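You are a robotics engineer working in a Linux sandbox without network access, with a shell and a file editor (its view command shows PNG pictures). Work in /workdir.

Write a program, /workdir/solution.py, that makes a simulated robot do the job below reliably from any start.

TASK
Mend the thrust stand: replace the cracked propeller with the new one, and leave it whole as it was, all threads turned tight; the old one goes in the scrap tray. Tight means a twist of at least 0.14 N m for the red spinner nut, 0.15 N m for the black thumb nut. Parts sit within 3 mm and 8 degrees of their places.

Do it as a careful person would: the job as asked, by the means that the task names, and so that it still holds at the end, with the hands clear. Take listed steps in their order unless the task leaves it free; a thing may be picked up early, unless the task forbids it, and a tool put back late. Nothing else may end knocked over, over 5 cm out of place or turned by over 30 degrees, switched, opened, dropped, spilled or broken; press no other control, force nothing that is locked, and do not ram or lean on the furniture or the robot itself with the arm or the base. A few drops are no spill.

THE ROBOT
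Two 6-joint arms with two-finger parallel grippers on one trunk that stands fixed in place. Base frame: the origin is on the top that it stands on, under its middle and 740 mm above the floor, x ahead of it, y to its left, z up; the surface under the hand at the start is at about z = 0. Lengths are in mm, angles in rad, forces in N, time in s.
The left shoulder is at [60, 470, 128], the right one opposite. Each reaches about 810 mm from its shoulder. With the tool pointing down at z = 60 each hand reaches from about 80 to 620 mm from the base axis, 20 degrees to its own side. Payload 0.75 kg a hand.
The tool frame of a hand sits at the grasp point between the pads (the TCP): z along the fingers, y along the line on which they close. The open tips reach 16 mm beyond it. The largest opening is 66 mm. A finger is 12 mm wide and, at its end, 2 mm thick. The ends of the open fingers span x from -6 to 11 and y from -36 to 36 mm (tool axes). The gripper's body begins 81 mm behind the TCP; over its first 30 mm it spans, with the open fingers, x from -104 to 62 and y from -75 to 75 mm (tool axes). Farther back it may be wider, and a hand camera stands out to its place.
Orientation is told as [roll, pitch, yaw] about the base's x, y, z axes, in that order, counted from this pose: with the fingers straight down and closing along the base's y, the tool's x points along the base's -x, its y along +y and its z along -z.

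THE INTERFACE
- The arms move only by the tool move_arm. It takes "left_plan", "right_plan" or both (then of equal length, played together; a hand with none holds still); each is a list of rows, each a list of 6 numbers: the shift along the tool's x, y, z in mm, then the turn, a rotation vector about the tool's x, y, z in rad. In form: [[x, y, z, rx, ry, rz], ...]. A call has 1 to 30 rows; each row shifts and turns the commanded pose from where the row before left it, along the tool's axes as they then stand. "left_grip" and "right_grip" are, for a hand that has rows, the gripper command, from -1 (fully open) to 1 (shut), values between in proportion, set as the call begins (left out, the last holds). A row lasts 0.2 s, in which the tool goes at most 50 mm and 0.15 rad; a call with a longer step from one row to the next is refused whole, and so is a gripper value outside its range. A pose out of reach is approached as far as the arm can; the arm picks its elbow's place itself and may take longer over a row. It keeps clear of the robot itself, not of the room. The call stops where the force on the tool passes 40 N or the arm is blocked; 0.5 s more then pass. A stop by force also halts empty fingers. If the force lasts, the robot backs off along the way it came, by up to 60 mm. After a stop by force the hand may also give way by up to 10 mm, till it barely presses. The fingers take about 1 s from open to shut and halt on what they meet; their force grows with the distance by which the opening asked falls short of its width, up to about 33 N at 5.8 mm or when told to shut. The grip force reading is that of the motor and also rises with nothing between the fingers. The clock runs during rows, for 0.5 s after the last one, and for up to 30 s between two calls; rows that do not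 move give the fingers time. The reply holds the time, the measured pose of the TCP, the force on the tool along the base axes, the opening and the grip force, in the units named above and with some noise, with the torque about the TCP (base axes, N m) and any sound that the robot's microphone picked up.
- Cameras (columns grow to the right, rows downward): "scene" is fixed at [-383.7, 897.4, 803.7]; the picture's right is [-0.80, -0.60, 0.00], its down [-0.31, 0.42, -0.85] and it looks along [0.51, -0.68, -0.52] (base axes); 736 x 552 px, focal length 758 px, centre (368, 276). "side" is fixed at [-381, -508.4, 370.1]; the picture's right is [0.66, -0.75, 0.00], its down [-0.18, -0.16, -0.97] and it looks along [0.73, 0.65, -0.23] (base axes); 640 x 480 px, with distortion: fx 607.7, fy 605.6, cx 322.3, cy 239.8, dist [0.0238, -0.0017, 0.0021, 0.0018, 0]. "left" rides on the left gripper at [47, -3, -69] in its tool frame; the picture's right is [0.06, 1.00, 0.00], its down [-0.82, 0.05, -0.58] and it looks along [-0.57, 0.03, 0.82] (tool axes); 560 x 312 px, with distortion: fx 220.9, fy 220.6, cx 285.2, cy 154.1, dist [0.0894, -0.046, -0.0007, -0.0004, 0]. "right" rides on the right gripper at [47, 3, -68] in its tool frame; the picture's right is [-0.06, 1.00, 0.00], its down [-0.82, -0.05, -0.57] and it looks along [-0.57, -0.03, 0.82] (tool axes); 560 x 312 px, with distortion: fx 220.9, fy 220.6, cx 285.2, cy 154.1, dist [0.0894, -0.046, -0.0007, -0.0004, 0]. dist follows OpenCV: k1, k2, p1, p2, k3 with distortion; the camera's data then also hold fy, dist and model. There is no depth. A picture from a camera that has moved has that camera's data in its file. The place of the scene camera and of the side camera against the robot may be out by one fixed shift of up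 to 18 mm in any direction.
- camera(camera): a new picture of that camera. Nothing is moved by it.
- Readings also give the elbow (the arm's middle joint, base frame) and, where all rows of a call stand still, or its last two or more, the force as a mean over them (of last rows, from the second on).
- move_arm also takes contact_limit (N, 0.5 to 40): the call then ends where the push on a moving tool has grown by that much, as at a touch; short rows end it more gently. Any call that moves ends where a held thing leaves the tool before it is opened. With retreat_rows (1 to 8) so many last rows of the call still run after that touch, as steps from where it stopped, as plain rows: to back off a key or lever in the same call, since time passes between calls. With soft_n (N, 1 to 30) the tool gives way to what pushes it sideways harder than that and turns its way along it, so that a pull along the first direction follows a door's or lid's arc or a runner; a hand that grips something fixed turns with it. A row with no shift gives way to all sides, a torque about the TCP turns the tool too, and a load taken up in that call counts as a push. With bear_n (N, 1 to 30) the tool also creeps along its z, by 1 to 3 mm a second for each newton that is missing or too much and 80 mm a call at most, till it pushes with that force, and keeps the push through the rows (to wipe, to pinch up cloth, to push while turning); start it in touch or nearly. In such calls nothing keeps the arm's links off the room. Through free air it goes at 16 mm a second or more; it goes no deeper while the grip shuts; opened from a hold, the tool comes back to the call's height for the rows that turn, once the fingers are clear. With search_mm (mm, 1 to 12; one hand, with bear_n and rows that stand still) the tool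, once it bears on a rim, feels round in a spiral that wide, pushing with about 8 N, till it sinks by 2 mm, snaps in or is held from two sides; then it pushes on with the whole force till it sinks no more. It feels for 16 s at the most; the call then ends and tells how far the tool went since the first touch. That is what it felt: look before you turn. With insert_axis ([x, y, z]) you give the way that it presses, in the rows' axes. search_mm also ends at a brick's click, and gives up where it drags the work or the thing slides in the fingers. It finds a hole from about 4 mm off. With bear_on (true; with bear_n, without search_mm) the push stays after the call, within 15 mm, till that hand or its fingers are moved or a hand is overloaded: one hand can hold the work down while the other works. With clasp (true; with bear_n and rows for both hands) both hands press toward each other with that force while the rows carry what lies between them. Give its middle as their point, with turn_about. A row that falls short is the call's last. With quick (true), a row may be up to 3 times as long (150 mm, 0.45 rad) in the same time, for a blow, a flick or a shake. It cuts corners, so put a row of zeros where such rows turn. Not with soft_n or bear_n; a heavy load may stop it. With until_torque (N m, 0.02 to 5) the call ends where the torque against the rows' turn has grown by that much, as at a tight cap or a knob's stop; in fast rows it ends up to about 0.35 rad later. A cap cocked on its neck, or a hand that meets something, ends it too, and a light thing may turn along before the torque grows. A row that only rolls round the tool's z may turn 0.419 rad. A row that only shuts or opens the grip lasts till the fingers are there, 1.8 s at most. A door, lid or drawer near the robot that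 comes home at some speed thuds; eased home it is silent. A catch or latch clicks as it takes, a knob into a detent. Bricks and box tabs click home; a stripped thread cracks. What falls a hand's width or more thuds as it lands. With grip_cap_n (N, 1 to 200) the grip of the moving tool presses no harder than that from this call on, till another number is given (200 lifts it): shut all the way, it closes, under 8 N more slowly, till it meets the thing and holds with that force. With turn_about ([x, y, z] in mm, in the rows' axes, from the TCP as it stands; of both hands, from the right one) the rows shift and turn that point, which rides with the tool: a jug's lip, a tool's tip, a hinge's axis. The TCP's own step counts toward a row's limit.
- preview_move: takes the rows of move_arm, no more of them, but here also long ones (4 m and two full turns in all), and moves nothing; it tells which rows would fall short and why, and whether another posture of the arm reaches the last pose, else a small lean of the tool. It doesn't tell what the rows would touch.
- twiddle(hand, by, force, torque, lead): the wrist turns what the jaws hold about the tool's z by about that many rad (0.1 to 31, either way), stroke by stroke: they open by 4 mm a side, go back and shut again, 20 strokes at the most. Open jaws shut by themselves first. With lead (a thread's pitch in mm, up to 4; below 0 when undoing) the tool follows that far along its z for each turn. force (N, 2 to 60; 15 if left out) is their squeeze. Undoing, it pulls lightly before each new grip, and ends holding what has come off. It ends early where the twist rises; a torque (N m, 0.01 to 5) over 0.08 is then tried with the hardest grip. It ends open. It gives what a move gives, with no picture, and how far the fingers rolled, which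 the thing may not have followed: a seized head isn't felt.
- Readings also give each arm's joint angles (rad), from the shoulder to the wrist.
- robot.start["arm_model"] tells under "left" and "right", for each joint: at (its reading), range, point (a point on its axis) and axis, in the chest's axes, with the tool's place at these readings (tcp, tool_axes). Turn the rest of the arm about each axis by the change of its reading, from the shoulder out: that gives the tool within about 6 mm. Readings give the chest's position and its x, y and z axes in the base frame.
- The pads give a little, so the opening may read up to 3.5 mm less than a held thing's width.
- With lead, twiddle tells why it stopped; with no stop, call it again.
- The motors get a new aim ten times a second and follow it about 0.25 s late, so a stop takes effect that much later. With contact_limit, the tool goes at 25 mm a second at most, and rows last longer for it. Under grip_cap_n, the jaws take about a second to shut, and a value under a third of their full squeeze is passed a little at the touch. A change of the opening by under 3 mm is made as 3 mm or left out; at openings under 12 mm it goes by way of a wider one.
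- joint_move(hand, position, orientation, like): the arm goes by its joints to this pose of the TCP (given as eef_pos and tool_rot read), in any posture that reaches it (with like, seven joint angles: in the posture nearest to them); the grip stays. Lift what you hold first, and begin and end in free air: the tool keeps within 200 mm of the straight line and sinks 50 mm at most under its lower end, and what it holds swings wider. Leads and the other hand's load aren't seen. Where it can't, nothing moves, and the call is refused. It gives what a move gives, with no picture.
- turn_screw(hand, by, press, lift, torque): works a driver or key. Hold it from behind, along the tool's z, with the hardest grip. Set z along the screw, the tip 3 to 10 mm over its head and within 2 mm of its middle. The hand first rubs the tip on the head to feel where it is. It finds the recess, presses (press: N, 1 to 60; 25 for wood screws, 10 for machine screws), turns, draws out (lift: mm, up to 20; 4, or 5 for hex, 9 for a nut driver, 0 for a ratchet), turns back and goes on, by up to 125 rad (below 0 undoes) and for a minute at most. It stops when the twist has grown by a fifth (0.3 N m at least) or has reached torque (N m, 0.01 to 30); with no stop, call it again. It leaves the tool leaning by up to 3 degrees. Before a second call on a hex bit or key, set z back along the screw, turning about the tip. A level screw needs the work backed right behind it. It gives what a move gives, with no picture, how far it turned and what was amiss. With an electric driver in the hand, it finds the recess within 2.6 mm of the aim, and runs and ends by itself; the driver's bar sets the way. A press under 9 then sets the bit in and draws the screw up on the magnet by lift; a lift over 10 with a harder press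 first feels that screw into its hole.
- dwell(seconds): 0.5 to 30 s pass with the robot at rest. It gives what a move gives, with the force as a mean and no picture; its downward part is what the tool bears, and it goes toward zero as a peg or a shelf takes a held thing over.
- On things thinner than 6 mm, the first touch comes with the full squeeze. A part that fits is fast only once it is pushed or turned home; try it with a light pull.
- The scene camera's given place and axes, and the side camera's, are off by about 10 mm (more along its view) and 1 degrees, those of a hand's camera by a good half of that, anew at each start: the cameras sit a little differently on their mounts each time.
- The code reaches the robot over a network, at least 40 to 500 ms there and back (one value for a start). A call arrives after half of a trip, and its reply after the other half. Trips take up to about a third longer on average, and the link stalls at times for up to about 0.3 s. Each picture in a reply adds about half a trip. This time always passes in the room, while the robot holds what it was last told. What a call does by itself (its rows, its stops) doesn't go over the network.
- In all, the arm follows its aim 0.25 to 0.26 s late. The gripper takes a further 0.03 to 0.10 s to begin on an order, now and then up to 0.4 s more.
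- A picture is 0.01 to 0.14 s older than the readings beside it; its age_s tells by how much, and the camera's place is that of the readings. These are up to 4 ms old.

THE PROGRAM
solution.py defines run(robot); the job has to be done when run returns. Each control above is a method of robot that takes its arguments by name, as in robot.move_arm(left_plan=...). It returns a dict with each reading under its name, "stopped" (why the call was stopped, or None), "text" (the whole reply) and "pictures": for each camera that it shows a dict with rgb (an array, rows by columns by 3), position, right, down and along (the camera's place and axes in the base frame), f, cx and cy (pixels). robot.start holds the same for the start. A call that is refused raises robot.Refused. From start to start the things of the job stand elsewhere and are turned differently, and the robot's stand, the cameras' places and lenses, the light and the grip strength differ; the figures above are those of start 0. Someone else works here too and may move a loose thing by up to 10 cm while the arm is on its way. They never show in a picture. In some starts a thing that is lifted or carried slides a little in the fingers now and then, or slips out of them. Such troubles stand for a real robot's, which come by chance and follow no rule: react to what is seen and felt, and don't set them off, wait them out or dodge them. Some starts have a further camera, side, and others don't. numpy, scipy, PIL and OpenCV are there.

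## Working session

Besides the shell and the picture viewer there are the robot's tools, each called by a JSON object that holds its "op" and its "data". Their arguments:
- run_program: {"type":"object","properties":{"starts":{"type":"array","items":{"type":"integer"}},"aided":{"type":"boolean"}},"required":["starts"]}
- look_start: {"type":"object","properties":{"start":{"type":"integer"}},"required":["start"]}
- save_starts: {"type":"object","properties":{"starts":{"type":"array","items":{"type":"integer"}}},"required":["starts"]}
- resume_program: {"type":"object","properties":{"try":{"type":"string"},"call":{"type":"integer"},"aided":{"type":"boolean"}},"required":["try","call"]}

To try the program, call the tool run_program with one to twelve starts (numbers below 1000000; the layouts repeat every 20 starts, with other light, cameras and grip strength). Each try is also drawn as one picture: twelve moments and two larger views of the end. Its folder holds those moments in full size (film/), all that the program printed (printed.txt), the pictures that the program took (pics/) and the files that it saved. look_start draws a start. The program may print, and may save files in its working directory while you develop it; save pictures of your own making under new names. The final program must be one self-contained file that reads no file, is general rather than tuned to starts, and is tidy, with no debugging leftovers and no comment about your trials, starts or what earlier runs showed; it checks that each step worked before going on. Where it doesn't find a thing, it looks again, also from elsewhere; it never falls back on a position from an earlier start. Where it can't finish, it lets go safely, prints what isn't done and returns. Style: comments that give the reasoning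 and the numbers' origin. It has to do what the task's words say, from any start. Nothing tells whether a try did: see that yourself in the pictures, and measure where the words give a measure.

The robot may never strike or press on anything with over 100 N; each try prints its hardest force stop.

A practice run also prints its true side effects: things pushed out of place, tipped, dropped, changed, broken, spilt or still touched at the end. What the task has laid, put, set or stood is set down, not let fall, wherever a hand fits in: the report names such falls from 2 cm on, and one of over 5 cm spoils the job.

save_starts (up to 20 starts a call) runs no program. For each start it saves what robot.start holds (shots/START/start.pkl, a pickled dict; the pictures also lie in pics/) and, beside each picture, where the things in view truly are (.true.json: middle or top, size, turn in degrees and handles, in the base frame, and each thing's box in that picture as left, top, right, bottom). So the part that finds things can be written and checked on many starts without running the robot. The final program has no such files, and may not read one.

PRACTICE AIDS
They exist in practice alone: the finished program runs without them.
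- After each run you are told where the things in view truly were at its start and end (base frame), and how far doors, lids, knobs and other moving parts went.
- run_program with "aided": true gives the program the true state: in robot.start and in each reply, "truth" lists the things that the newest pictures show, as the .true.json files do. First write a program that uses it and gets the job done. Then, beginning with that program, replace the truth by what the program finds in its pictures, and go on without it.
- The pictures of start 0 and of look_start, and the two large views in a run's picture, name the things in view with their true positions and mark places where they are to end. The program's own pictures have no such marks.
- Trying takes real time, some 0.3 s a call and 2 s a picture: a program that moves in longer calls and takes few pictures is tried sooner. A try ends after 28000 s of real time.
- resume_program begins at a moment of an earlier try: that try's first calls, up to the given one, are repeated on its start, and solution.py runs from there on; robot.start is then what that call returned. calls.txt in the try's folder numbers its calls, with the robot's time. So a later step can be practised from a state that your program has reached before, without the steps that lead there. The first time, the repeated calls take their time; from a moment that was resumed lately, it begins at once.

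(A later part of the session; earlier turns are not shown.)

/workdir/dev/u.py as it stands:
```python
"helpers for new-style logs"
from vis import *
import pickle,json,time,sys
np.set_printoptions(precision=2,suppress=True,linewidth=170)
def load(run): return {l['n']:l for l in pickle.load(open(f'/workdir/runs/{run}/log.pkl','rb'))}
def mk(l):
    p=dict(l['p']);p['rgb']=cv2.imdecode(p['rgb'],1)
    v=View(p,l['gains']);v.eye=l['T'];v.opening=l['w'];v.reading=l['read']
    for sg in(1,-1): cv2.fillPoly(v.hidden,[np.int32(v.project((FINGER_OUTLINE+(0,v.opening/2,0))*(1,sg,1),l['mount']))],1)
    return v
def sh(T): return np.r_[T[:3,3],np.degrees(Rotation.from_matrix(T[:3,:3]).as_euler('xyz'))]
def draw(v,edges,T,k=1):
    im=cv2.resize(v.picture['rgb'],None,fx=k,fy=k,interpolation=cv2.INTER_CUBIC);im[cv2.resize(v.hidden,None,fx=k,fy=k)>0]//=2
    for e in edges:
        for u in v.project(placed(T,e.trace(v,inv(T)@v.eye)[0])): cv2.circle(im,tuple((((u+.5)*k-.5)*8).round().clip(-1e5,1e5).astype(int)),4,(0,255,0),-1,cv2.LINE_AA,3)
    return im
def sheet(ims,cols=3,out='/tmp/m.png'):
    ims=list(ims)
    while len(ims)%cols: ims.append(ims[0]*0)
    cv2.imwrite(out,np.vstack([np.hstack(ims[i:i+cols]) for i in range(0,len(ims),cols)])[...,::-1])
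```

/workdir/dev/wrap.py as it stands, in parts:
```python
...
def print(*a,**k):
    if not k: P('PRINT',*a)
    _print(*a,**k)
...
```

{"op": "run_program", "data": {"starts": [40,41,44,48,52,53,54,55,56,57,58,59]}}

```text
start 40: the program ran to its end; ended at 1023 s after 669 calls; force stops 0; side effects: none; picture: runs/022_start40/film.png
truly, at the start (base frame, mm): new propeller middle [265.0, -225.0, 23.0], turned -86.0 degrees; propeller washer middle [265.0, 50.0, 65.0], turned -90.0 degrees; yellow wire guard middle [265.0, 50.0, 77.0], turned -90.0 degrees; red spinner nut middle [265.0, 50.0, 82.0], turned -90.0 degrees; black thumb nut middle [265.0, 162.0, 83.0], turned -90.0 degrees; black thumb nut middle [265.0, -62.0, 83.0], turned -90.0 degrees; cracked propeller middle [265.0, 50.0, 55.0], turned -90.0 degrees; scrap top [273.0, 321.0, 4.0], turned -82.0 degrees; thrust stand leaflet middle [496.0, 178.0, 133.0], turned -95.0 degrees; scrap tray middle [273.0, 321.0, 14.0], turned -82.0 degrees
truly, at the end (base frame, mm): new propeller middle [265.0, 50.0, 55.0], turned -90.0 degrees; propeller washer middle [265.0, 50.0, 65.0], turned -89.0 degrees; yellow wire guard middle [279.0, 50.0, 70.0], turned -84.0 degrees; red spinner nut middle [265.0, 50.0, 82.0], turned -17.0 degrees; black thumb nut middle [178.0, 310.0, 9.0], turned -6.0 degrees; black thumb nut middle [162.0, -98.0, 9.0], turned -114.0 degrees; cracked propeller middle [275.0, 309.0, 9.0], turned -83.0 degrees; scrap top [273.0, 321.0, 4.0], turned -82.0 degrees; scrap tray middle [273.0, 321.0, 14.0], turned -82.0 degrees; bench power supply middle [350.0, -470.0, 45.0], turned -90.0 degrees; thrust stand leaflet middle [496.0, 178.0, 133.0],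 turned -95.0 degrees
guard: it is not on its seat
guard: the fingers did not meet it
guard: the fingers did not meet it
guard: it does not come up
guard: the fingers did not meet it
Stopped: the guard failed 5 times
Not done: put the guard on; put the left thumb nut on; put the right thumb nut on
end 669 1023.1 real 1232

start 41: the program ran to its end; ended at 1234 s after 730 calls; force stops 0; side effects: none; picture: runs/022_start41/film.png
truly, at the start (base frame, mm): new propeller middle [315.0, -375.0, 23.0], turned -86.0 degrees; propeller washer middle [315.0, -100.0, 65.0], turned -90.0 degrees; yellow wire guard middle [315.0, -100.0, 77.0], turned -90.0 degrees; red spinner nut middle [315.0, -100.0, 82.0], turned -90.0 degrees; black thumb nut middle [315.0, 12.0, 83.0], turned -90.0 degrees; black thumb nut middle [315.0, -212.0, 83.0], turned -90.0 degrees; cracked propeller middle [315.0, -100.0, 55.0], turned -90.0 degrees; scrap top [229.0, 219.0, 4.0], turned -83.0 degrees; thrust stand leaflet middle [558.0, -150.0, 133.0], turned -94.0 degrees; scrap tray middle [229.0, 219.0, 14.0], turned -83.0 degrees; bench power supply middle [400.0, -620.0, 45.0], turned -90.0 degrees
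truly, at the end (base frame, mm): new propeller middle [315.0, -100.0, 55.0], turned -90.0 degrees; propeller washer middle [315.0, -100.0, 65.0], turned -90.0 degrees; yellow wire guard middle [315.0, -101.0, 77.0], turned -90.0 degrees; red spinner nut middle [315.0, -100.0, 82.0], turned -117.0 degrees; black thumb nut middle [315.0, 12.0, 83.0], turned -31.0 degrees; black thumb nut middle [315.0, -212.0, 83.0], turned -144.0 degrees; cracked propeller middle [232.0, 214.0, 9.0], turned -82.0 degrees; scrap top [229.0, 219.0, 4.0], turned -83.0 degrees; scrap tray middle [229.0, 219.0, 14.0], turned -83.0 degrees; bench power supply middle [400.0, -620.0, 45.0], turned -90.0 degrees; thrust stand leaflet middle [558.0, -150.0, 133.0], turned -94.0 degrees
The propeller is replaced and all three nuts are tight.
end 730 1233.9 real 1529

start 44: the program ran to its end; ended at 1167 s after 743 calls; force stops 0; side effects: none; picture: runs/022_start44/film.png
truly, at the start (base frame, mm): new propeller middle [315.0, -275.0, 23.0], turned -86.0 degrees; propeller washer middle [315.0, 0.0, 65.0], turned -90.0 degrees; yellow wire guard middle [315.0, 0.0, 77.0], turned -90.0 degrees; red spinner nut middle [315.0, 0.0, 82.0], turned -90.0 degrees; black thumb nut middle [315.0, 112.0, 83.0], turned -90.0 degrees; black thumb nut middle [315.0, -112.0, 83.0], turned -90.0 degrees; cracked propeller middle [315.0, 0.0, 55.0], turned -90.0 degrees; scrap top [297.0, 233.0, 4.0], turned -164.0 degrees; scrap tray middle [297.0, 233.0, 14.0], turned -164.0 degrees; thrust stand leaflet middle [578.0, 90.0, 133.0], turned -100.0 degrees
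truly, at the end (base frame, mm): new propeller middle [315.0, 0.0, 55.0], turned -90.0 degrees; propeller washer middle [315.0, 0.0, 65.0], turned -90.0 degrees; yellow wire guard middle [316.0, 1.0, 77.0], turned -90.0 degrees; red spinner nut middle [315.0, 0.0, 82.0], turned -112.0 degrees; black thumb nut middle [315.0, 112.0, 83.0], turned -33.0 degrees; black thumb nut middle [315.0, -112.0, 83.0], turned -142.0 degrees; cracked propeller middle [298.0, 234.0, 9.0], turned 17.0 degrees; scrap top [297.0, 233.0, 4.0], turned -164.0 degrees; scrap tray middle [297.0, 233.0, 14.0], turned -164.0 degrees; bench power supply middle [400.0, -520.0, 45.0], turned -90.0 degrees; thrust stand leaflet middle [578.0, 90.0, 133.0], turned -100.0 degrees
The propeller is replaced and all three nuts are tight.
end 743 1166.7 real 1534

start 48: the program ran to its end; ended at 1219 s after 713 calls; force stops 0; side effects: none; picture: runs/022_start48/film.png
truly, at the start (base frame, mm): new propeller middle [265.0, -325.0, 23.0], turned -86.0 degrees; propeller washer middle [265.0, -50.0, 65.0], turned -90.0 degrees; yellow wire guard middle [265.0, -50.0, 77.0], turned -90.0 degrees; red spinner nut middle [265.0, -50.0, 82.0], turned -90.0 degrees; black thumb nut middle [265.0, 62.0, 83.0], turned -90.0 degrees; black thumb nut middle [265.0, -162.0, 83.0], turned -90.0 degrees; cracked propeller middle [265.0, -50.0, 55.0], turned -90.0 degrees; scrap top [238.0, 256.0, 4.0], turned -54.0 degrees; thrust stand leaflet middle [526.0, 70.0, 133.0], turned -95.0 degrees; scrap tray middle [238.0, 256.0, 14.0], turned -54.0 degrees
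truly, at the end (base frame, mm): new propeller middle [265.0, -49.0, 55.0], turned -90.0 degrees; propeller washer middle [265.0, -50.0, 65.0], turned -90.0 degrees; yellow wire guard middle [265.0, -49.0, 77.0], turned -90.0 degrees; red spinner nut middle [265.0, -50.0, 82.0], turned -114.0 degrees; black thumb nut middle [265.0, 62.0, 83.0], turned -31.0 degrees; black thumb nut middle [265.0, -162.0, 83.0], turned -142.0 degrees; cracked propeller middle [242.0, 252.0, 9.0], turned -53.0 degrees; scrap top [238.0, 256.0, 4.0], turned -54.0 degrees; scrap tray middle [238.0, 256.0, 14.0], turned -54.0 degrees; bench power supply middle [350.0, -570.0, 45.0], turned -90.0 degrees; thrust stand leaflet middle [526.0, 70.0, 133.0], turned -95.0 degrees
The propeller is replaced and all three nuts are tight.
end 713 1218.5 real 1575

start 52: the program ran to its end; ended at 1211 s after 728 calls; force stops 0; side effects: none; picture: runs/022_start52/film.png
truly, at the start (base frame, mm): new propeller middle [265.0, -325.0, 23.0], turned -86.0 degrees; propeller washer middle [265.0, -50.0, 65.0], turned -90.0 degrees; yellow wire guard middle [265.0, -50.0, 77.0], turned -90.0 degrees; red spinner nut middle [265.0, -50.0, 82.0], turned -90.0 degrees; black thumb nut middle [265.0, 62.0, 83.0], turned -90.0 degrees; black thumb nut middle [265.0, -162.0, 83.0], turned -90.0 degrees; cracked propeller middle [265.0, -50.0, 55.0], turned -90.0 degrees; scrap top [266.0, 251.0, 4.0], turned -78.0 degrees; scrap tray middle [266.0, 251.0, 14.0], turned -78.0 degrees; thrust stand leaflet middle [562.0, 7.0, 133.0], turned -104.0 degrees
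truly, at the end (base frame, mm): new propeller middle [265.0, -50.0, 55.0], turned -90.0 degrees; propeller washer middle [265.0, -50.0, 65.0], turned -90.0 degrees; yellow wire guard middle [265.0, -49.0, 77.0], turned -90.0 degrees; red spinner nut middle [265.0, -50.0, 82.0], turned -115.0 degrees; black thumb nut middle [265.0, 62.0, 83.0], turned -32.0 degrees; black thumb nut middle [265.0, -162.0, 83.0], turned -140.0 degrees; cracked propeller middle [268.0, 251.0, 9.0], turned -76.0 degrees; scrap top [266.0, 251.0, 4.0], turned -78.0 degrees; scrap tray middle [266.0, 251.0, 14.0], turned -78.0 degrees; bench power supply middle [350.0, -570.0, 45.0], turned -90.0 degrees
The propeller is replaced and all three nuts are tight.
end 728 1210.5 real 1562

start 53: the program ran to its end; ended at 1161 s after 736 calls; force stops 0; side effects: none; picture: runs/022_start53/film.png
truly, at the start (base frame, mm): new propeller middle [265.0, -325.0, 23.0], turned -86.0 degrees; propeller washer middle [265.0, -50.0, 65.0], turned -90.0 degrees; yellow wire guard middle [265.0, -50.0, 77.0], turned -90.0 degrees; red spinner nut middle [265.0, -50.0, 82.0], turned -90.0 degrees; black thumb nut middle [265.0, 62.0, 83.0], turned -90.0 degrees; black thumb nut middle [265.0, -162.0, 83.0], turned -90.0 degrees; cracked propeller middle [265.0, -50.0, 55.0], turned -90.0 degrees; scrap top [283.0, 267.0, 4.0], turned -92.0 degrees; thrust stand leaflet middle [491.0, 37.0, 133.0], turned -94.0 degrees; scrap tray middle [283.0, 267.0, 14.0], turned -92.0 degrees; bench power supply middle [350.0, -570.0, 45.0], turned -90.0 degrees
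truly, at the end (base frame, mm): new propeller middle [265.0, -49.0, 55.0], turned -90.0 degrees; propeller washer middle [265.0, -49.0, 65.0], turned -94.0 degrees; yellow wire guard middle [266.0, -49.0, 77.0], turned -90.0 degrees; red spinner nut middle [265.0, -50.0, 82.0], turned -117.0 degrees; black thumb nut middle [265.0, 62.0, 83.0], turned -20.0 degrees; black thumb nut middle [265.0, -162.0, 83.0], turned -143.0 degrees; cracked propeller middle [282.0, 265.0, 9.0], turned -93.0 degrees; scrap top [284.0, 267.0, 4.0], turned -92.0 degrees; scrap tray middle [284.0, 267.0, 14.0], turned -92.0 degrees; bench power supply middle [350.0, -570.0, 45.0], turned -90.0 degrees; thrust stand leaflet middle [491.0, 37.0, 133.0], turned -94.0 degrees
washer: it is no longer where it was seen
The propeller is replaced and all three nuts are tight.
end 736 1160.8 real 1474

start 54: the program ran to its end; ended at 1107 s after 745 calls; force stops 0; side effects: none; picture: runs/022_start54/film.png
truly, at the start (base frame, mm): new propeller middle [315.0, -375.0, 23.0], turned -86.0 degrees; propeller washer middle [315.0, -100.0, 65.0], turned -90.0 degrees; yellow wire guard middle [315.0, -100.0, 77.0], turned -90.0 degrees; red spinner nut middle [315.0, -100.0, 82.0], turned -90.0 degrees; black thumb nut middle [315.0, 12.0, 83.0], turned -90.0 degrees; black thumb nut middle [315.0, -212.0, 83.0], turned -90.0 degrees; cracked propeller middle [315.0, -100.0, 55.0], turned -90.0 degrees; scrap top [213.0, 219.0, 4.0], turned -101.0 degrees; scrap tray middle [213.0, 219.0, 14.0], turned -101.0 degrees; thrust stand leaflet middle [602.0, -96.0, 133.0], turned -107.0 degrees
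truly, at the end (base frame, mm): new propeller middle [315.0, -100.0, 55.0], turned -90.0 degrees; propeller washer middle [315.0, -100.0, 65.0], turned -90.0 degrees; yellow wire guard middle [315.0, -99.0, 77.0], turned -90.0 degrees; red spinner nut middle [315.0, -100.0, 82.0], turned -115.0 degrees; black thumb nut middle [315.0, 12.0, 83.0], turned -29.0 degrees; black thumb nut middle [315.0, -212.0, 83.0], turned -143.0 degrees; cracked propeller middle [212.0, 219.0, 9.0], turned -100.0 degrees; scrap top [213.0, 219.0, 4.0], turned -101.0 degrees; scrap tray middle [213.0, 219.0, 14.0], turned -101.0 degrees; bench power supply middle [400.0, -620.0, 45.0], turned -90.0 degrees
The propeller is replaced and all three nuts are tight.
end 745 1107.1 real 1418

start 55: the program ran to its end; ended at 1220 s after 723 calls; force stops 0; side effects: none; picture: runs/022_start55/film.png
truly, at the start (base frame, mm): new propeller middle [265.0, -375.0, 23.0], turned -86.0 degrees; propeller washer middle [265.0, -100.0, 65.0], turned -90.0 degrees; yellow wire guard middle [265.0, -100.0, 77.0], turned -90.0 degrees; red spinner nut middle [265.0, -100.0, 82.0], turned -90.0 degrees; black thumb nut middle [265.0, 12.0, 83.0], turned -90.0 degrees; black thumb nut middle [265.0, -212.0, 83.0], turned -90.0 degrees; cracked propeller middle [265.0, -100.0, 55.0], turned -90.0 degrees; scrap top [223.0, 196.0, 4.0], turned -86.0 degrees; thrust stand leaflet middle [595.0, -121.0, 133.0], turned -84.0 degrees; scrap tray middle [223.0, 196.0, 14.0], turned -86.0 degrees; bench power supply middle [350.0, -620.0, 45.0], turned -90.0 degrees
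truly, at the end (base frame, mm): new propeller middle [265.0, -100.0, 55.0], turned -90.0 degrees; propeller washer middle [265.0, -101.0, 65.0], turned -94.0 degrees; yellow wire guard middle [265.0, -100.0, 77.0], turned -90.0 degrees; red spinner nut middle [265.0, -100.0, 82.0], turned -113.0 degrees; black thumb nut middle [265.0, 12.0, 83.0], turned -21.0 degrees; black thumb nut middle [265.0, -212.0, 83.0], turned -140.0 degrees; cracked propeller middle [227.0, 191.0, 9.0], turned -86.0 degrees; scrap top [223.0, 196.0, 4.0], turned -86.0 degrees; scrap tray middle [223.0, 196.0, 14.0], turned -86.0 degrees; bench power supply middle [350.0, -620.0, 45.0], turned -90.0 degrees; thrust stand leaflet middle [595.0, -121.0, 133.0], turned -84.0 degrees
The propeller is replaced and all three nuts are tight.
end 723 1220.1 real 1543

start 56: the program ran to its end; ended at 1334 s after 753 calls; force stops 0; side effects: none; picture: runs/022_start56/film.png
truly, at the start (base frame, mm): new propeller middle [265.0, -325.0, 23.0], turned -86.0 degrees; propeller washer middle [265.0, -50.0, 65.0], turned -90.0 degrees; yellow wire guard middle [265.0, -50.0, 77.0], turned -90.0 degrees; red spinner nut middle [265.0, -50.0, 82.0], turned -90.0 degrees; black thumb nut middle [265.0, 62.0, 83.0], turned -90.0 degrees; black thumb nut middle [265.0, -162.0, 83.0], turned -90.0 degrees; cracked propeller middle [265.0, -50.0, 55.0], turned -90.0 degrees; scrap top [192.0, 234.0, 4.0], turned -100.0 degrees; scrap tray middle [192.0, 234.0, 14.0], turned -100.0 degrees; thrust stand leaflet middle [542.0, 61.0, 133.0], turned -98.0 degrees
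truly, at the end (base frame, mm): new propeller middle [265.0, -50.0, 55.0], turned -90.0 degrees; propeller washer middle [265.0, -50.0, 65.0], turned -90.0 degrees; yellow wire guard middle [266.0, -49.0, 77.0], turned -90.0 degrees; red spinner nut middle [265.0, -50.0, 82.0], turned -114.0 degrees; black thumb nut middle [265.0, 62.0, 83.0], turned -30.0 degrees; black thumb nut middle [265.0, -162.0, 83.0], turned -141.0 degrees; cracked propeller middle [193.0, 232.0, 9.0], turned -99.0 degrees; scrap top [192.0, 234.0, 4.0], turned -100.0 degrees; scrap tray middle [192.0, 234.0, 14.0], turned -100.0 degrees; bench power supply middle [350.0, -570.0, 45.0], turned -90.0 degrees; thrust stand leaflet middle [542.0, 61.0, 133.0], turned -98.0 degrees
The propeller is replaced and all three nuts are tight.
end 753 1333.6 real 1625

start 57: the program ran to its end; ended at 1106 s after 736 calls; force stops 0; side effects: none; picture: runs/022_start57/film.png
truly, at the start (base frame, mm): new propeller middle [315.0, -325.0, 23.0], turned -86.0 degrees; propeller washer middle [315.0, -50.0, 65.0], turned -90.0 degrees; yellow wire guard middle [315.0, -50.0, 77.0], turned -90.0 degrees; red spinner nut middle [315.0, -50.0, 82.0], turned -90.0 degrees; black thumb nut middle [315.0, 62.0, 83.0], turned -90.0 degrees; black thumb nut middle [315.0, -162.0, 83.0], turned -90.0 degrees; cracked propeller middle [315.0, -50.0, 55.0], turned -90.0 degrees; scrap top [439.0, 240.0, 4.0], turned -112.0 degrees; thrust stand leaflet middle [574.0, -154.0, 133.0], turned -96.0 degrees; scrap tray middle [439.0, 240.0, 14.0], turned -112.0 degrees
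truly, at the end (base frame, mm): new propeller middle [315.0, -50.0, 55.0], turned -62.0 degrees; propeller washer middle [315.0, -50.0, 65.0], turned -90.0 degrees; yellow wire guard middle [315.0, -49.0, 77.0], turned -90.0 degrees; red spinner nut middle [315.0, -50.0, 82.0], turned -114.0 degrees; black thumb nut middle [315.0, 62.0, 83.0], turned -73.0 degrees; black thumb nut middle [315.0, -162.0, 83.0], turned -140.0 degrees; cracked propeller middle [440.0, 236.0, 9.0], turned -115.0 degrees; scrap top [439.0, 240.0, 4.0], turned -112.0 degrees; scrap tray middle [439.0, 240.0, 14.0], turned -112.0 degrees; bench power supply middle [400.0, -570.0, 45.0], turned -90.0 degrees; thrust stand leaflet middle [574.0, -154.0, 133.0], turned -96.0 degrees
The propeller is replaced and all three nuts are tight.
end 736 1105.5 real 1432

start 58: the program ran to its end; ended at 1373 s after 752 calls; force stops 0; side effects: none; picture: runs/022_start58/film.png
truly, at the start (base frame, mm): new propeller middle [315.0, -375.0, 23.0], turned -86.0 degrees; propeller washer middle [315.0, -100.0, 65.0], turned -90.0 degrees; yellow wire guard middle [315.0, -100.0, 77.0], turned -90.0 degrees; red spinner nut middle [315.0, -100.0, 82.0], turned -90.0 degrees; black thumb nut middle [315.0, 12.0, 83.0], turned -90.0 degrees; black thumb nut middle [315.0, -212.0, 83.0], turned -90.0 degrees; cracked propeller middle [315.0, -100.0, 55.0], turned -90.0 degrees; scrap top [192.0, 217.0, 4.0], turned -76.0 degrees; scrap tray middle [192.0, 217.0, 14.0], turned -76.0 degrees; thrust stand leaflet middle [624.0, -94.0, 133.0], turned -102.0 degrees
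truly, at the end (base frame, mm): new propeller middle [315.0, -99.0, 55.0], turned -90.0 degrees; propeller washer middle [315.0, -100.0, 65.0], turned -91.0 degrees; yellow wire guard middle [316.0, -100.0, 77.0], turned -90.0 degrees; red spinner nut middle [315.0, -100.0, 82.0], turned -115.0 degrees; black thumb nut middle [315.0, 12.0, 83.0], turned -33.0 degrees; black thumb nut middle [315.0, -212.0, 83.0], turned -141.0 degrees; cracked propeller middle [198.0, 215.0, 9.0], turned -74.0 degrees; scrap top [192.0, 217.0, 4.0], turned -76.0 degrees; scrap tray middle [192.0, 217.0, 14.0], turned -76.0 degrees; bench power supply middle [400.0, -620.0, 45.0], turned -90.0 degrees
guard: it slipped out of the fingers
The propeller is replaced and all three nuts are tight.
end 752 1373.0 real 1684

start 59: the program ran to its end; ended at 1260 s after 726 calls; force stops 0; side effects: none; picture: runs/022_start59/film.png
truly, at the start (base frame, mm): new propeller middle [315.0, -275.0, 23.0], turned -86.0 degrees; propeller washer middle [315.0, 0.0, 65.0], turned -90.0 degrees; yellow wire guard middle [315.0, 0.0, 77.0], turned -90.0 degrees; red spinner nut middle [315.0, 0.0, 82.0], turned -90.0 degrees; black thumb nut middle [315.0, 112.0, 83.0], turned -90.0 degrees; black thumb nut middle [315.0, -112.0, 83.0], turned -90.0 degrees; cracked propeller middle [315.0, 0.0, 55.0], turned -90.0 degrees; scrap top [339.0, 234.0, 4.0], turned 10.0 degrees; scrap tray middle [339.0, 234.0, 14.0], turned 10.0 degrees; thrust stand leaflet middle [643.0, 20.0, 133.0], turned -87.0 degrees; bench power supply middle [400.0, -520.0, 45.0], turned -90.0 degrees
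truly, at the end (base frame, mm): new propeller middle [315.0, 1.0, 55.0], turned -89.0 degrees; propeller washer middle [316.0, 0.0, 65.0], turned -89.0 degrees; yellow wire guard middle [314.0, 0.0, 77.0], turned -90.0 degrees; red spinner nut middle [315.0, 0.0, 82.0], turned -115.0 degrees; black thumb nut middle [315.0, 112.0, 83.0], turned -30.0 degrees; black thumb nut middle [315.0, -112.0, 83.0], turned -141.0 degrees; cracked propeller middle [341.0, 232.0, 9.0], turned 10.0 degrees; scrap top [339.0, 234.0, 4.0], turned 10.0 degrees; scrap tray middle [339.0, 234.0, 14.0], turned 10.0 degrees; bench power supply middle [400.0, -520.0, 45.0], turned -90.0 degrees
The propeller is replaced and all three nuts are tight.
end 726 1259.8 real 1554
```

```bash
cd /workdir/runs; awk '/step 9/{p=1} p' 022_start40/dbg.txt | cut -c1-170 | head -75
```

```text
[580 904] ######## step 9 guard
[582 906]       go l [ 260.4   54.9  129.     0.5   -0.1 -132.9] e [-0.6  0.9 -0. ] [ 0.2  0.2 -0. ] F [-0.3, 0.5, -2.3] w 40.3 
[582 906] == pick_up guard
[583 912]       go l [ 49.6 218.6 188.    0.    0.    0. ] e [ 3.4 -0.4 -0.2] [-0.9 -0.9 -0.6] F [0.7, -1.6, -0.2] w 66.0 
[584 912]    measure [ 68.2 222.   -0.9   2.    0.1  -1.2] hits 563 share 0.62
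[584 912]    measure [ 52.4 294.9   0.2  -0.    0.  -72.3] hits 37 share 0.05
[584 912] found guard [ 68.2 222.   -0.9   0.    0.   -1.2] 
[585 916]       go l [ 68.2 222.  143.1   0.    0.   -1.2] e [-1.  -0.7 -1.4] [-0.6 -0.1 -0.3] F [-0.5, -0.7, 0.1] w 40.9 
[586 918]       go l [ 68.2 222.  115.1   0.    0.   -1.2] e [-0.4 -1.1 -0.9] [-0.1 -0.2 -0.1] F [0.8, -0.6, 1.0] w 40.9 
[587 918]    measure [ 69.6 218.2  -0.3   1.9   0.   -0.5] hits 426 share 0.64
[587 918]    confirm guard True 
[588 919]       go l [ 69.6 218.2  97.7   0.    0.   -0.5] e [-0.9  0.3 -0.3] [-0.  -0.1 -0.3] F [-1.1, -1.2, 1.1] w 40.9 
[589 919]    measure [ 70.3 217.7  -0.4   1.9  -0.   -0.4] hits 404 share 0.65
[589 919]    confirm guard True 
[590 921]       go l [ 70.3 217.7  89.6   0.    0.   -0.4] e [-0.7 -0.5  1.7] [ 0.1 -0.1 -0.3] F [-0.4, -1.2, 0.7] w 40.9 
[591 922]       go l [ 70.3 217.7  83.6   0.    0.   -0.4] e [ 0.3  0.2 -0.7] [-0.1  0.1  0.1] F [-0.7, -0.6, 1.7] w 40.9 
[592 924]    closed guard 25.4 32.9 [-0.2  0.  83.4 -0.2 -0.2  0.4] 
[593 925]       go l [ 70.4 218.   89.7  -0.2   0.2   0. ] e [-0.1  3.2 -2.4] [0.5 0.  0.3] F [-0.4, -1.0, -4.2] w 25.4 
[594 926]       go l [ 70.4 218.   96.3  -0.2   0.2   0. ] e [-0.1  1.3 -1.2] [ 0.4 -0.   0.1] F [0.4, -0.1, -3.7] w 25.4 
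[595 928]       go l [ 70.4 218.  103.   -0.2   0.2   0. ] e [ 0.4  1.2 -0.5] [ 0.4  0.1 -0. ] F [0.2, -0.6, -4.1] w 25.4 
[596 928]    hold guard [-0.3  2.8 83.6 -2.2 -0.4  0.1] hits 321 share 0.58 world [-190.5  170.1   18.9    2.3   -0.1   -0.7] 
[596 928] == put_on guard
[597 930]       go l [ 70.8 219.3 191.    0.2   0.2  -0. ] e [ 0.1 -1.1 -0.1] [ 0.1 -0.2 -0. ] F [0.5, 0.1, -3.8] w 25.4 
[598 934]       go l [263.3  54.  158.1  -2.2   0.4   0.6] e [-0.2 -1.3 -0.4] [ 0.1  0.8 -0.1] F [-0.5, -0.8, -1.2] w 25.4 
[599 934]    fix left [ 0.27  0.98 -1.86] [-0.48 -0.11 -0.01]
[599 934]    standfit hits 156 share 0.79
[600 935]       go l [263.3  54.  150.1  -2.2   0.4   0.6] e [ 1.2 -0.9 -1.1] [-0.2  0.3  0.1] F [2.4, -3.2, -1.9] w 25.4 
[601 935]    fix left [-0.01  0.61 -1.12] [-0.35 -0.07 -0.01]
[601 935]    standfit hits 127 share 0.78
[601 935]    hold guard [-0.1  2.6 83.5 -2.2 -0.3  0.1] hits 306 share 0.55 world [ 1.1 -1.1 64.5 -0.5  0.3  0. ] 
[602 937]       go l [263.3  54.1 145.   -2.2   0.4   0.7] e [ 1.8  0.4 -1.1] [-0.1  0.   0.1] F [2.2, -3.6, -1.6] w 25.4 
[603 938]       go l [263.3  54.1 141.   -2.2   0.4   0.7] e [ 1.2  1.4 -1.2] [ 0.1  0.1 -0. ] F [2.2, -3.0, -1.5] w 25.4 
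[604 939]       go l [263.3  54.1 137.5  -2.2   0.4   0.7] e [ 1.3  0.2 -0.8] [-0.2 -0.   0.1] F [1.1, -0.5, 2.6] w 25.4 
[605 940]       go l [263.3  54.1 133.   -2.2   0.4   0.7] e [1.2 0.5 0.5] [-0.3 -0.   0.1] F [1.5, 0.1, 2.8] w 25.1 
[606 942]       go l [263.3  54.1 128.   -2.2   0.4   0.7] e [1.2 0.9 3.4] [-0.2 -0.   0.1] F [-0.3, 4.1, 7.2] w 25.1 
[606 942] ENTER guard True [ 1.3  0.5 47.9 -0.2 -0.   0.1]
[607 943]       go l [263.3  54.1 125.5  -2.2   0.4   0.7] e [1.2 1.  5.7] [-0.2 -0.1  0.1] F [-0.2, 5.7, 9.4] w 25.1 
[608 943]    standfit hits 111 share 0.81
[608 943]    hold guard [-0.2 -0.5 83.   0.4 -0.4 -0. ] hits 300 share 0.55 world [ 1.5 -2.5 47.8 -3.1 -0.3  0.3] 
[609 945]       go l [263.3  53.5 120.    0.4   0.4   0.6] e [ 1.2  1.4 11.3] [-1.6 -0.5  0.4] F [-4.1, 10.4, 11.8] w 25.4 
[610 947]       go l [263.3  53.5 116.    0.4   0.4   0.6] e [ 1.4  1.5 15.1] [-1.6 -0.5  0.4] F [-3.6, 11.0, 15.9] w 25.4 
[611 947]    standfit hits 100 share 0.78
[611 947]    hold guard [ 0.4 -2.3 83.2  1.8  0.2  0.1] hits 294 share 0.53 world [ 1.6 -2.9 47.4 -3.2 -0.2  0.3] 
[611 947] PRINT guard: it is not on its seat
[613 951]       go l [265.9  54.6 153.   -1.1  -0.2   0.9] e [-1.1  1.2 -1. ] [0.3 0.  0.1] F [-0.4, 0.8, -2.3] w 40.3 
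[613 951] == take_off guard
[614 952]       go l [263.   53.6 170.    0.    0.    0.6] e [-0.1  1.2 -0.5] [0.  0.1 0.1] F [-1.9, 5.2, -0.6] w 40.3 
[615 952]    fix left [-0.63  0.42 -1.73] [-0.41 -0.26  0.09]
[615 952]    standfit hits 111 share 0.76
[616 954]       go l [263.   53.6 148.    0.    0.    0.6] e [ 1.2 -1.5  0.4] [-0.4 -0.   0.1] F [0.5, -0.9, 1.7] w 40.3 
[617 954]    fix left [-0.71  0.63  0.41] [-0.2  -0.32  0.  ]
[617 954]    standfit hits 107 share 0.72
[618 956]       go l [263.   53.6 136.    0.    0.    0.6] e [ 0.7 -0.8  0.6] [-0.3 -0.4 -0.1] F [0.0, 0.6, 0.9] w 40.3 
[619 957]       go l [263.   53.6 127.    0.    0.    0.6] e [-0.9 -0.8  0.8] [-0.4  0.1 -0.1] F [-0.6, 0.6, 3.1] w 40.3 
[620 959]       go l [263.   53.6 120.    0.    0.    0.6] e [-0.6 -1.8  7. ] [-0.7 -0.1 -0.1] F [-1.3, 0.3, 14.2] w 40.6 
[621 960]       go l [263.   53.6 120.    0.    0.    0.6] e [-0.9 -1.7  6.9] [-0.9 -0.1 -0.1] F [-3.2, 1.1, 14.8] w 40.6 
[622 961]       go l [263.   53.6 120.    0.    0.    0.6] e [-1.8 -1.8  6.9] [-1.  -0.2 -0.1] F [-3.3, 1.5, 17.1] w 40.6 
[623 963] PRINT guard: the fingers did not meet it
[625 966]       go l [261.7  54.5 153.   -0.7  -0.3   1.1] e [-1.1  2.5 -9. ] [1.4 0.6 0.1] F [-0.9, 0.4, -1.3] w 40.6 
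[625 966] == take_off guard
[626 967]       go l [260.6  57.  153.    0.7   0.3   1.1] e [ 0.7  2.3 -6.5] [0.4 0.2 0.1] F [-0.7, 0.2, -2.4] w 40.6 
[627 968]       go l [263.   53.6 170.    0.    0.    0.6] e [ 0.8  0.9 -3.7] [0.3 0.  0.1] F [-1.7, 4.1, -0.9] w 40.6 
[628 968]    fix left [0.42 0.61 0.27] [-0.1   0.23 -0.05]
[628 968]    standfit hits 116 share 0.79
[629 970]       go l [263.   53.6 148.    0.    0.    0.6] e [ 1.4 -0.3 -1.1] [ 0.  -0.   0.1] F [0.4, -0.4, 1.9] w 40.6 
[630 970]    fix left [0.22 0.3  0.42] [-0.1   0.04 -0.04]
[630 970]    standfit hits 112 share 0.81
[631 972]       go l [263.   53.6 136.    0.    0.    0.6] e [1.  0.4 0.3] [-0.   0.   0.1] F [2.1, -3.5, 0.8] w 40.6 
[632 974]       go l [263.   53.6 127.    0.    0.    0.6] e [ 2.5 -1.   0.7] [ 0.  -0.3  0. ] F [-0.5, -0.9, 4.9] w 40.6 
[633 975]       go l [263.   53.6 120.    0.    0.    0.6] e [-3.4 -0.8  6.6] [-0.9 -0.1 -0.3] F [1.0, -2.8, 6.7] w 40.6 
[634 976]       go l [263.   53.6 120.    0.    0.    0.6] e [-2.3 -1.1  6.8] [-0.8 -0.3 -0.2] F [-3.8, 5.0, 12.6] w 41.2 
[635 978]       go l [263.   53.6 120.    0.    0.    0.6] e [-2.2 -1.   6.7] [-0.6 -0.2 -0.2] F [-4.5, 3.4, 16.5] w 40.9 
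[636 979] PRINT guard: the fingers did not meet it
[638 982]       go l [263.   52.6 153.   -0.9  -0.2   0.8] e [  0.3   2.7 -10.3] [1.1 0.5 0.3] F [-1.0, 1.0, -2.2] w 40.3 
[638 982] == take_off guard
```

```bash
cd /workdir/runs; grep -n -B12 -A22 "slipped" 022_start58/dbg.txt | cut -c1-230; echo; grep -B9 -A12 "no longer" 022_start53/dbg.txt | grep -v " go " | cut -c1-170
```

```text
557-[528 970]       go r [  71.8 -217.8   98.7    0.     0.     0. ] e [-0.8  0.8 -0.2] [ 0.  -0.1  0.3] F [0.5, 0.6, 0.8] w 41.1 
558-[529 970]    measure [  71.9 -217.2    0.4   -1.2   -0.4   -0.1] hits 448 share 0.72
559-[529 970]    confirm guard True 
560-[530 973]       go r [  71.9 -217.2   90.4    0.     0.    -0.1] e [-1.   0.9  0.1] [-0.2  0.1 -0.1] F [-0.6, 0.5, 0.6] w 41.1 
561-[531 974]       go r [  71.9 -217.2   84.4    0.     0.    -0.1] e [-0.5 -0.5 -0.7] [ 0.1 -0.  -0.1] F [-0.5, 0.9, 0.5] w 41.1 
562-[532 976]    closed guard 25.2 33.0 [-0.2  0.  83.1 -0.   0.1 -0.1] 
563-[533 978]       go r [  71.6 -218.5   90.1   -0.    -0.1   -0.2] e [ 0.2 -2.  -0.9] [-0.4 -0.1  0.1] F [0.0, 0.5, -3.4] w 25.2 
564-[534 979]       go r [  71.6 -218.5   96.8   -0.    -0.1   -0.2] e [-0.2 -1.7 -0. ] [-0.3  0.4 -0.4] F [-0.5, -0.4, -5.4] w 25.2 
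565-[535 980]       go r [  71.6 -218.5  103.5   -0.    -0.1   -0.2] e [ 1.6  0.4 -0.6] [-0.3 -0.2 -0.2] F [1.1, 0.2, -3.9] w 25.2 
566-[536 980]    hold guard [ 0.2 -1.4 82.6  1.1 -0.4 -0. ] hits 359 share 0.66 world [-241.  -119.3   20.    -1.4   -0.6    0. ] 
567-[536 980] == put_on guard
568-[537 983]    !! ['stopped in row 5 (right hand): the held thing left the tool; the commanded pose is now the measured one'] stopped in row 5 (right hand): the held thing left the tool; the commanded pose is now the measured on
569:[537 983] PRINT guard: it slipped out of the fingers
570-[537 983] == pick_up guard
571-[538 984]       go r [  53.3 -219.7  188.     0.     0.     0. ] e [ 0.5  0.9 -0.6] [ 0.1  0.1 -0.2] F [0.1, 1.6, 0.9] w 62.4 
572-[539 984]    measure [  75.3 -240.3    0.9   -1.2   -0.4   -0.6] hits 658 share 0.73
573-[539 984]    measure [  75.2 -240.3    1.    -1.2   -0.4   -0.6] hits 657 share 0.73
574-[539 984]    measure [  61.1 -224.3   -1.6    0.1   -0.1   39. ] hits 82 share 0.10
575-[539 984]    measure [  47.8 -228.1   -1.3    0.1    0.1   55.6] hits 58 share 0.07
576-[539 984] found guard [  75.3 -240.3    0.9    0.     0.    -0.6] 
577-[540 989]       go r [  75.3 -240.3  144.9    0.     0.    -0.6] e [-1.   0.1  2.3] [0.1 0.  0.1] F [-0.8, 2.5, 0.0] w 41.1 
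578-[541 991]       go r [  75.3 -240.3  116.9    0.     0.    -0.6] e [ 0.3 -0.1 -1.1] [-0.1  0.   0. ] F [0.2, 0.5, 0.8] w 41.1 
579-[542 991]    measure [  74.5 -238.3    0.6   -1.2   -0.3   -0.7] hits 474 share 0.69
580-[542 991]    confirm guard True 
581-[543 993]       go r [  74.5 -238.3   98.6    0.     0.    -0.7] e [ 0.8 -0.7  0.3] [-0.4  0.   0.1] F [0.7, 0.5, 1.3] w 41.1 
582-[544 993]    measure [  74.7 -237.7    0.5   -1.2   -0.4   -0.7] hits 438 share 0.69
583-[544 993]    confirm guard True 
584-[545 996]       go r [  74.7 -237.7   90.5    0.     0.    -0.7] e [-1.5  1.4  0.1] [ 0.2  0.1 -0.5] F [-1.0, -0.8, 0.8] w 41.1 
585-[546 997]       go r [  74.7 -237.7   84.5    0.     0.    -0.7] e [ 0.2  0.1 -0.5] [ 0.1 -0.1  0.4] F [-0.7, 1.4, 1.8] w 41.1 
586-[547 999]    closed guard 25.2 33.0 [ 0.5  0.  83.   0.   0.1  0.4] 
587-[548 1000]       go r [  75.  -237.8   90.2    0.    -0.1   -0.3] e [ 0.1 -2.8 -1.9] [-0.5  0.1  0.1] F [0.8, 0.2, -3.7] w 25.2 
588-[549 1002]       go r [  75.  -237.8   96.8    0.    -0.1   -0.3] e [ 0.  -2.3 -1.6] [-0.5  0.1 -0. ] F [-0.2, 0.0, -3.5] w 25.2 
589-[550 1004]       go r [  75.  -237.8  103.5    0.    -0.1   -0.3] e [-0.  -0.2 -0.4] [-0.2 -0.   0.1] F [-0.8, 0.0, -3.9] w 25.2 
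590-[551 1004]    hold guard [ 0.5 -1.5 82.7  1.1 -0.4  0.4] hits 359 share 0.65 world [-239.5 -139.    20.3   -1.3   -0.5   -0.4] 
591-[551 1004] == put_on guard

[403 643]    measure [142.8  -2.8   0.4   0.   -0.    0.3] hits 91 share 0.97
[403 643]    measure [267.7 -89.4   0.4  -0.   -0.    0.3] hits 8 share 0.10
[403 643]    measure [212.7  27.2   0.2   0.    0.    0.3] hits 11 share 0.12
[403 643]    measure [212.2  48.3   0.2   0.    0.    0.3] hits 11 share 0.12
[403 643] found washer [142.8  -2.8   0.4   0.    0.    0.3] 
[406 646]    measure [142.8  -2.8   0.4   0.    0.    0.3] hits 0 share 0.00
[406 646]    confirm washer False 
[406 646] PRINT washer: it is no longer where it was seen
[408 650] == pick_up washer
[410 651]    measure [100.8  29.5   0.2   0.   -0.    0.3] hits 89 share 0.95
[410 651]    measure [267.2 -88.7   0.5  -0.   -0.    0.3] hits 7 share 0.10
[410 651]    measure [274.8 -18.8   0.    0.    0.    0.3] hits 0 share 0.00
[410 651]    measure [212.5 -30.7   0.5  -0.    0.    0.3] hits 11 share 0.12
[410 651] found washer [100.8  29.5   0.2   0.    0.    0.3] 
[414 656]    measure [101.3  29.8  -1.4   0.    0.    0.3] hits 86 share 0.92
```

```bash
cd /workdir/runs; awk '/== put_on new/{p=1} /step 7/{p=0} p' 022_start57/dbg.txt | cut -c1-170; grep -E "ENTER|!!" 022_start57/dbg.txt | cut -c1-150; echo; grep -E "ENTER.*False|!!" 022_*/dbg.txt | cut -c1-170
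```

```text
[370 575] == put_on new propeller
[371 576]       go r [ 313.8 -325.9  121.5    0.1    0.3   93.2] e [-0.2 -0.5 -0.7] [-0.1  0.4  0.2] F [1.0, 0.2, -1.5] w 16.7 
[372 581]       go r [310.  -47.1 116.8  -0.1  -0.2  -0.7] e [ 1.8 -0.3 -3.1] [-0.6 -0.2  0.1] F [0.2, 1.0, 0.1] w 16.6 
[373 581]    fix right [ 0.27 -0.4   0.31] [ 0.07 -0.07  0.01]
[373 581]    standfit hits 205 share 0.67
[374 582]       go r [310.  -47.1 108.8  -0.1  -0.2  -0.7] e [1.6 0.1 2. ] [-0.3 -0.3 -0.3] F [2.1, 3.5, 0.6] w 16.6 
[375 582]    fix right [-0.08 -0.15 -0.01] [ 0.04 -0.05  0.05]
[375 582]    standfit hits 201 share 0.66
[375 582]    hold new propeller [-1.9 -0.1 18.   0.3 -0.2 89.1] hits 110 share 0.56 world [  2.   -0.1  93.2   0.2  -0.6 -90. ] 
[376 584]       go r [309.8 -47.1 104.    0.2  -0.3  -0.8] e [ 0.1  0.6 -0. ] [-0.2  0.1  0.2] F [1.7, 3.5, -0.4] w 16.6 
[377 585]       go r [309.8 -47.1 100.    0.2  -0.3  -0.8] e [ 0.4 -0.1  1.8] [-0.1 -0.  -0. ] F [2.0, 2.2, 1.1] w 16.7 
[378 586]       go r [309.8 -47.1  96.5   0.2  -0.3  -0.8] e [ 0.3  0.6 -3.7] [-0. -0. -0.] F [0.4, 0.0, 0.9] w 16.7 
[379 587]       go r [309.8 -47.1  92.    0.2  -0.3  -0.8] e [ 0.2  0.8 -0.6] [ 0.1 -0.  -0. ] F [-0.2, -0.4, 0.0] w 16.7 
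[380 589]       go r [309.8 -47.1  87.    0.2  -0.3  -0.8] e [ 0.3  1.1 -3.1] [-0.4  0.   0. ] F [0.3, -0.1, 2.1] w 16.7 
[380 589] ENTER new propeller True [  0.3   0.9  65.9  -0.   -0.4 -90. ]
[381 590]       go r [309.8 -47.1  80.    0.2  -0.3  -0.8] e [0.1 0.8 0.8] [-0.   0.  -0.1] F [2.0, 1.8, 0.5] w 16.7 
[383 592]       go r [311.7 -49.1  74.    0.2  -0.3  89.2] e [-0.2  0.5 -2.6] [-0.2 -0.4 -0.3] F [-0.5, -0.1, 1.3] w 16.6 
[384 592]    standfit hits 77 share 0.79
[384 592]    hold new propeller [-1.6 -0.2 17.9  0.2 -0.2 88.8] hits 81 share 0.41 world [-0.2 -0.9 53.7 -0.2 -0.5 -0.1] 
[385 594]       go r [311.6 -48.8  68.9   0.2  -0.2  88.9] e [-0.3  0.2 -0.5] [-0.2 -0.  -0.1] F [-1.2, -0.2, 5.9] w 16.6 
[386 595]       go r [311.6 -48.8  64.9   0.2  -0.2  88.9] e [-0.   0.6  3.4] [ 0.  -0.  -0.1] F [-1.2, -2.2, 12.8] w 16.6 
[387 595]    standfit hits 76 share 0.81
[387 595]    hold new propeller [-1.6 -0.2 17.9  0.2 -0.2 88.8] hits 83 share 0.42 world [-0.3 -0.4 50.8 -0.1 -0.1  0.1] 
[389 598]       go r [311.1 -50.   99.1   0.5   0.3  88.9] e [ 0.4 -0.7 -5.7] [-0.5  0.2 -0.4] F [0.9, 0.4, -1.4] w 32.6 
[380 589] ENTER new propeller True [  0.3   0.9  65.9  -0.   -0.4 -90. ]
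[415 630] ENTER washer False [ 1.7  1.4 77.8  0.5 -0.6 -0. ]
[422 638] ENTER washer True [-0.3  0.9 69.   0.3 -0.2 -0. ]
[454 673] ENTER spinner nut True [-0.3  0.4 75.8 -0.1 -0.1 -0. ]
[547 818] ENTER guard True [ 0.2  0.7 46.1  0.2 -0.1  0. ]
[581 858] ENTER left thumb nut True [ -0.3 111.4  80.2  -0.1   0.1   0.1]
[669 990] ENTER right thumb nut True [  -0.6 -112.2   79.5   -0.     0.     0.1]

022_start40/dbg.txt:[389 631] ENTER new propeller False [  1.2   0.7  78.7   0.4   0.8 -90.1]
022_start40/dbg.txt:[396 640] ENTER new propeller False [  0.6   0.7  78.7   0.4   0.9 -90.1]
022_start40/dbg.txt:[403 648] ENTER new propeller False [  2.1   2.2  78.7   0.4   0.9 -90.1]
022_start40/dbg.txt:[410 657] ENTER new propeller False [  1.5   2.5  78.7   0.1   0.8 -90.2]
022_start40/dbg.txt:[417 666] ENTER new propeller False [ -0.    1.9  78.5   0.3   0.7 -90. ]
022_start40/dbg.txt:[459 721] ENTER washer False [-0.1 -2.  77.7 -0.5 -0.  -0.1]
022_start40/dbg.txt:[466 730] ENTER washer False [ 1.9 -0.5 77.5 -0.4 -0.5 -0. ]
022_start40/dbg.txt:[473 739] ENTER washer False [ 2.  -1.5 77.4 -0.5 -0.4 -0.2]
022_start44/dbg.txt:[424 668] ENTER washer False [ 0.8  1.4 78.6  0.7 -0.2 -0.1]
022_start56/dbg.txt:[564 995] ENTER left thumb nut False [  0.7 111.   88.4  -0.4  -0.1  -0. ]
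022_start56/dbg.txt:[653 1154] ENTER right thumb nut False [   2.1 -111.4   88.3    0.3   -0.5   -0. ]
022_start56/dbg.txt:[660 1164] ENTER right thumb nut False [   0.9 -110.7   88.1    0.2   -0.3   -0.1]
022_start56/dbg.txt:[667 1174] ENTER right thumb nut False [   2.  -111.7   88.1    0.4   -0.4   -0.1]
022_start56/dbg.txt:[674 1184] ENTER right thumb nut False [   0.9 -109.4   88.2    0.5   -0.2    0.4]
022_start56/dbg.txt:[681 1194] ENTER right thumb nut False [   0.  -109.8   88.2    0.8   -0.4   -0.1]
022_start57/dbg.txt:[415 630] ENTER washer False [ 1.7  1.4 77.8  0.5 -0.6 -0. ]
022_start58/dbg.txt:[384 720] ENTER new propeller False [  1.4   1.5  79.    0.7   0.8 -89.9]
022_start58/dbg.txt:[537 983]    !! ['stopped in row 5 (right hand): the held thing left the tool; the commanded pose is now the measured one'] stopped in row 5 (right ha
```

```bash
cd /workdir/dev; export OMP_NUM_THREADS=1 OPENBLAS_NUM_THREADS=1; cat > t1.py <<'E'
from u import *
L=load('022_start57');ns=[n for n in L if 386<n<545];print(ns)
ims=[]
for n in ns:
    v=mk(L[n])
    if norm(v.reading[:2,3]-(312,-49))<60:
        im=v.picture['rgb'].copy();cv2.putText(im,str(n),(5,300),0,.7,(255,255,0),2);ims.append(im)
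sheet(ims[:12])
E
python t1.py
```

```text
[387, 393, 396, 398, 405, 408, 410, 417, 424, 427, 433, 436, 438, 445, 448, 450, 523, 526, 528, 537, 540, 542]
```

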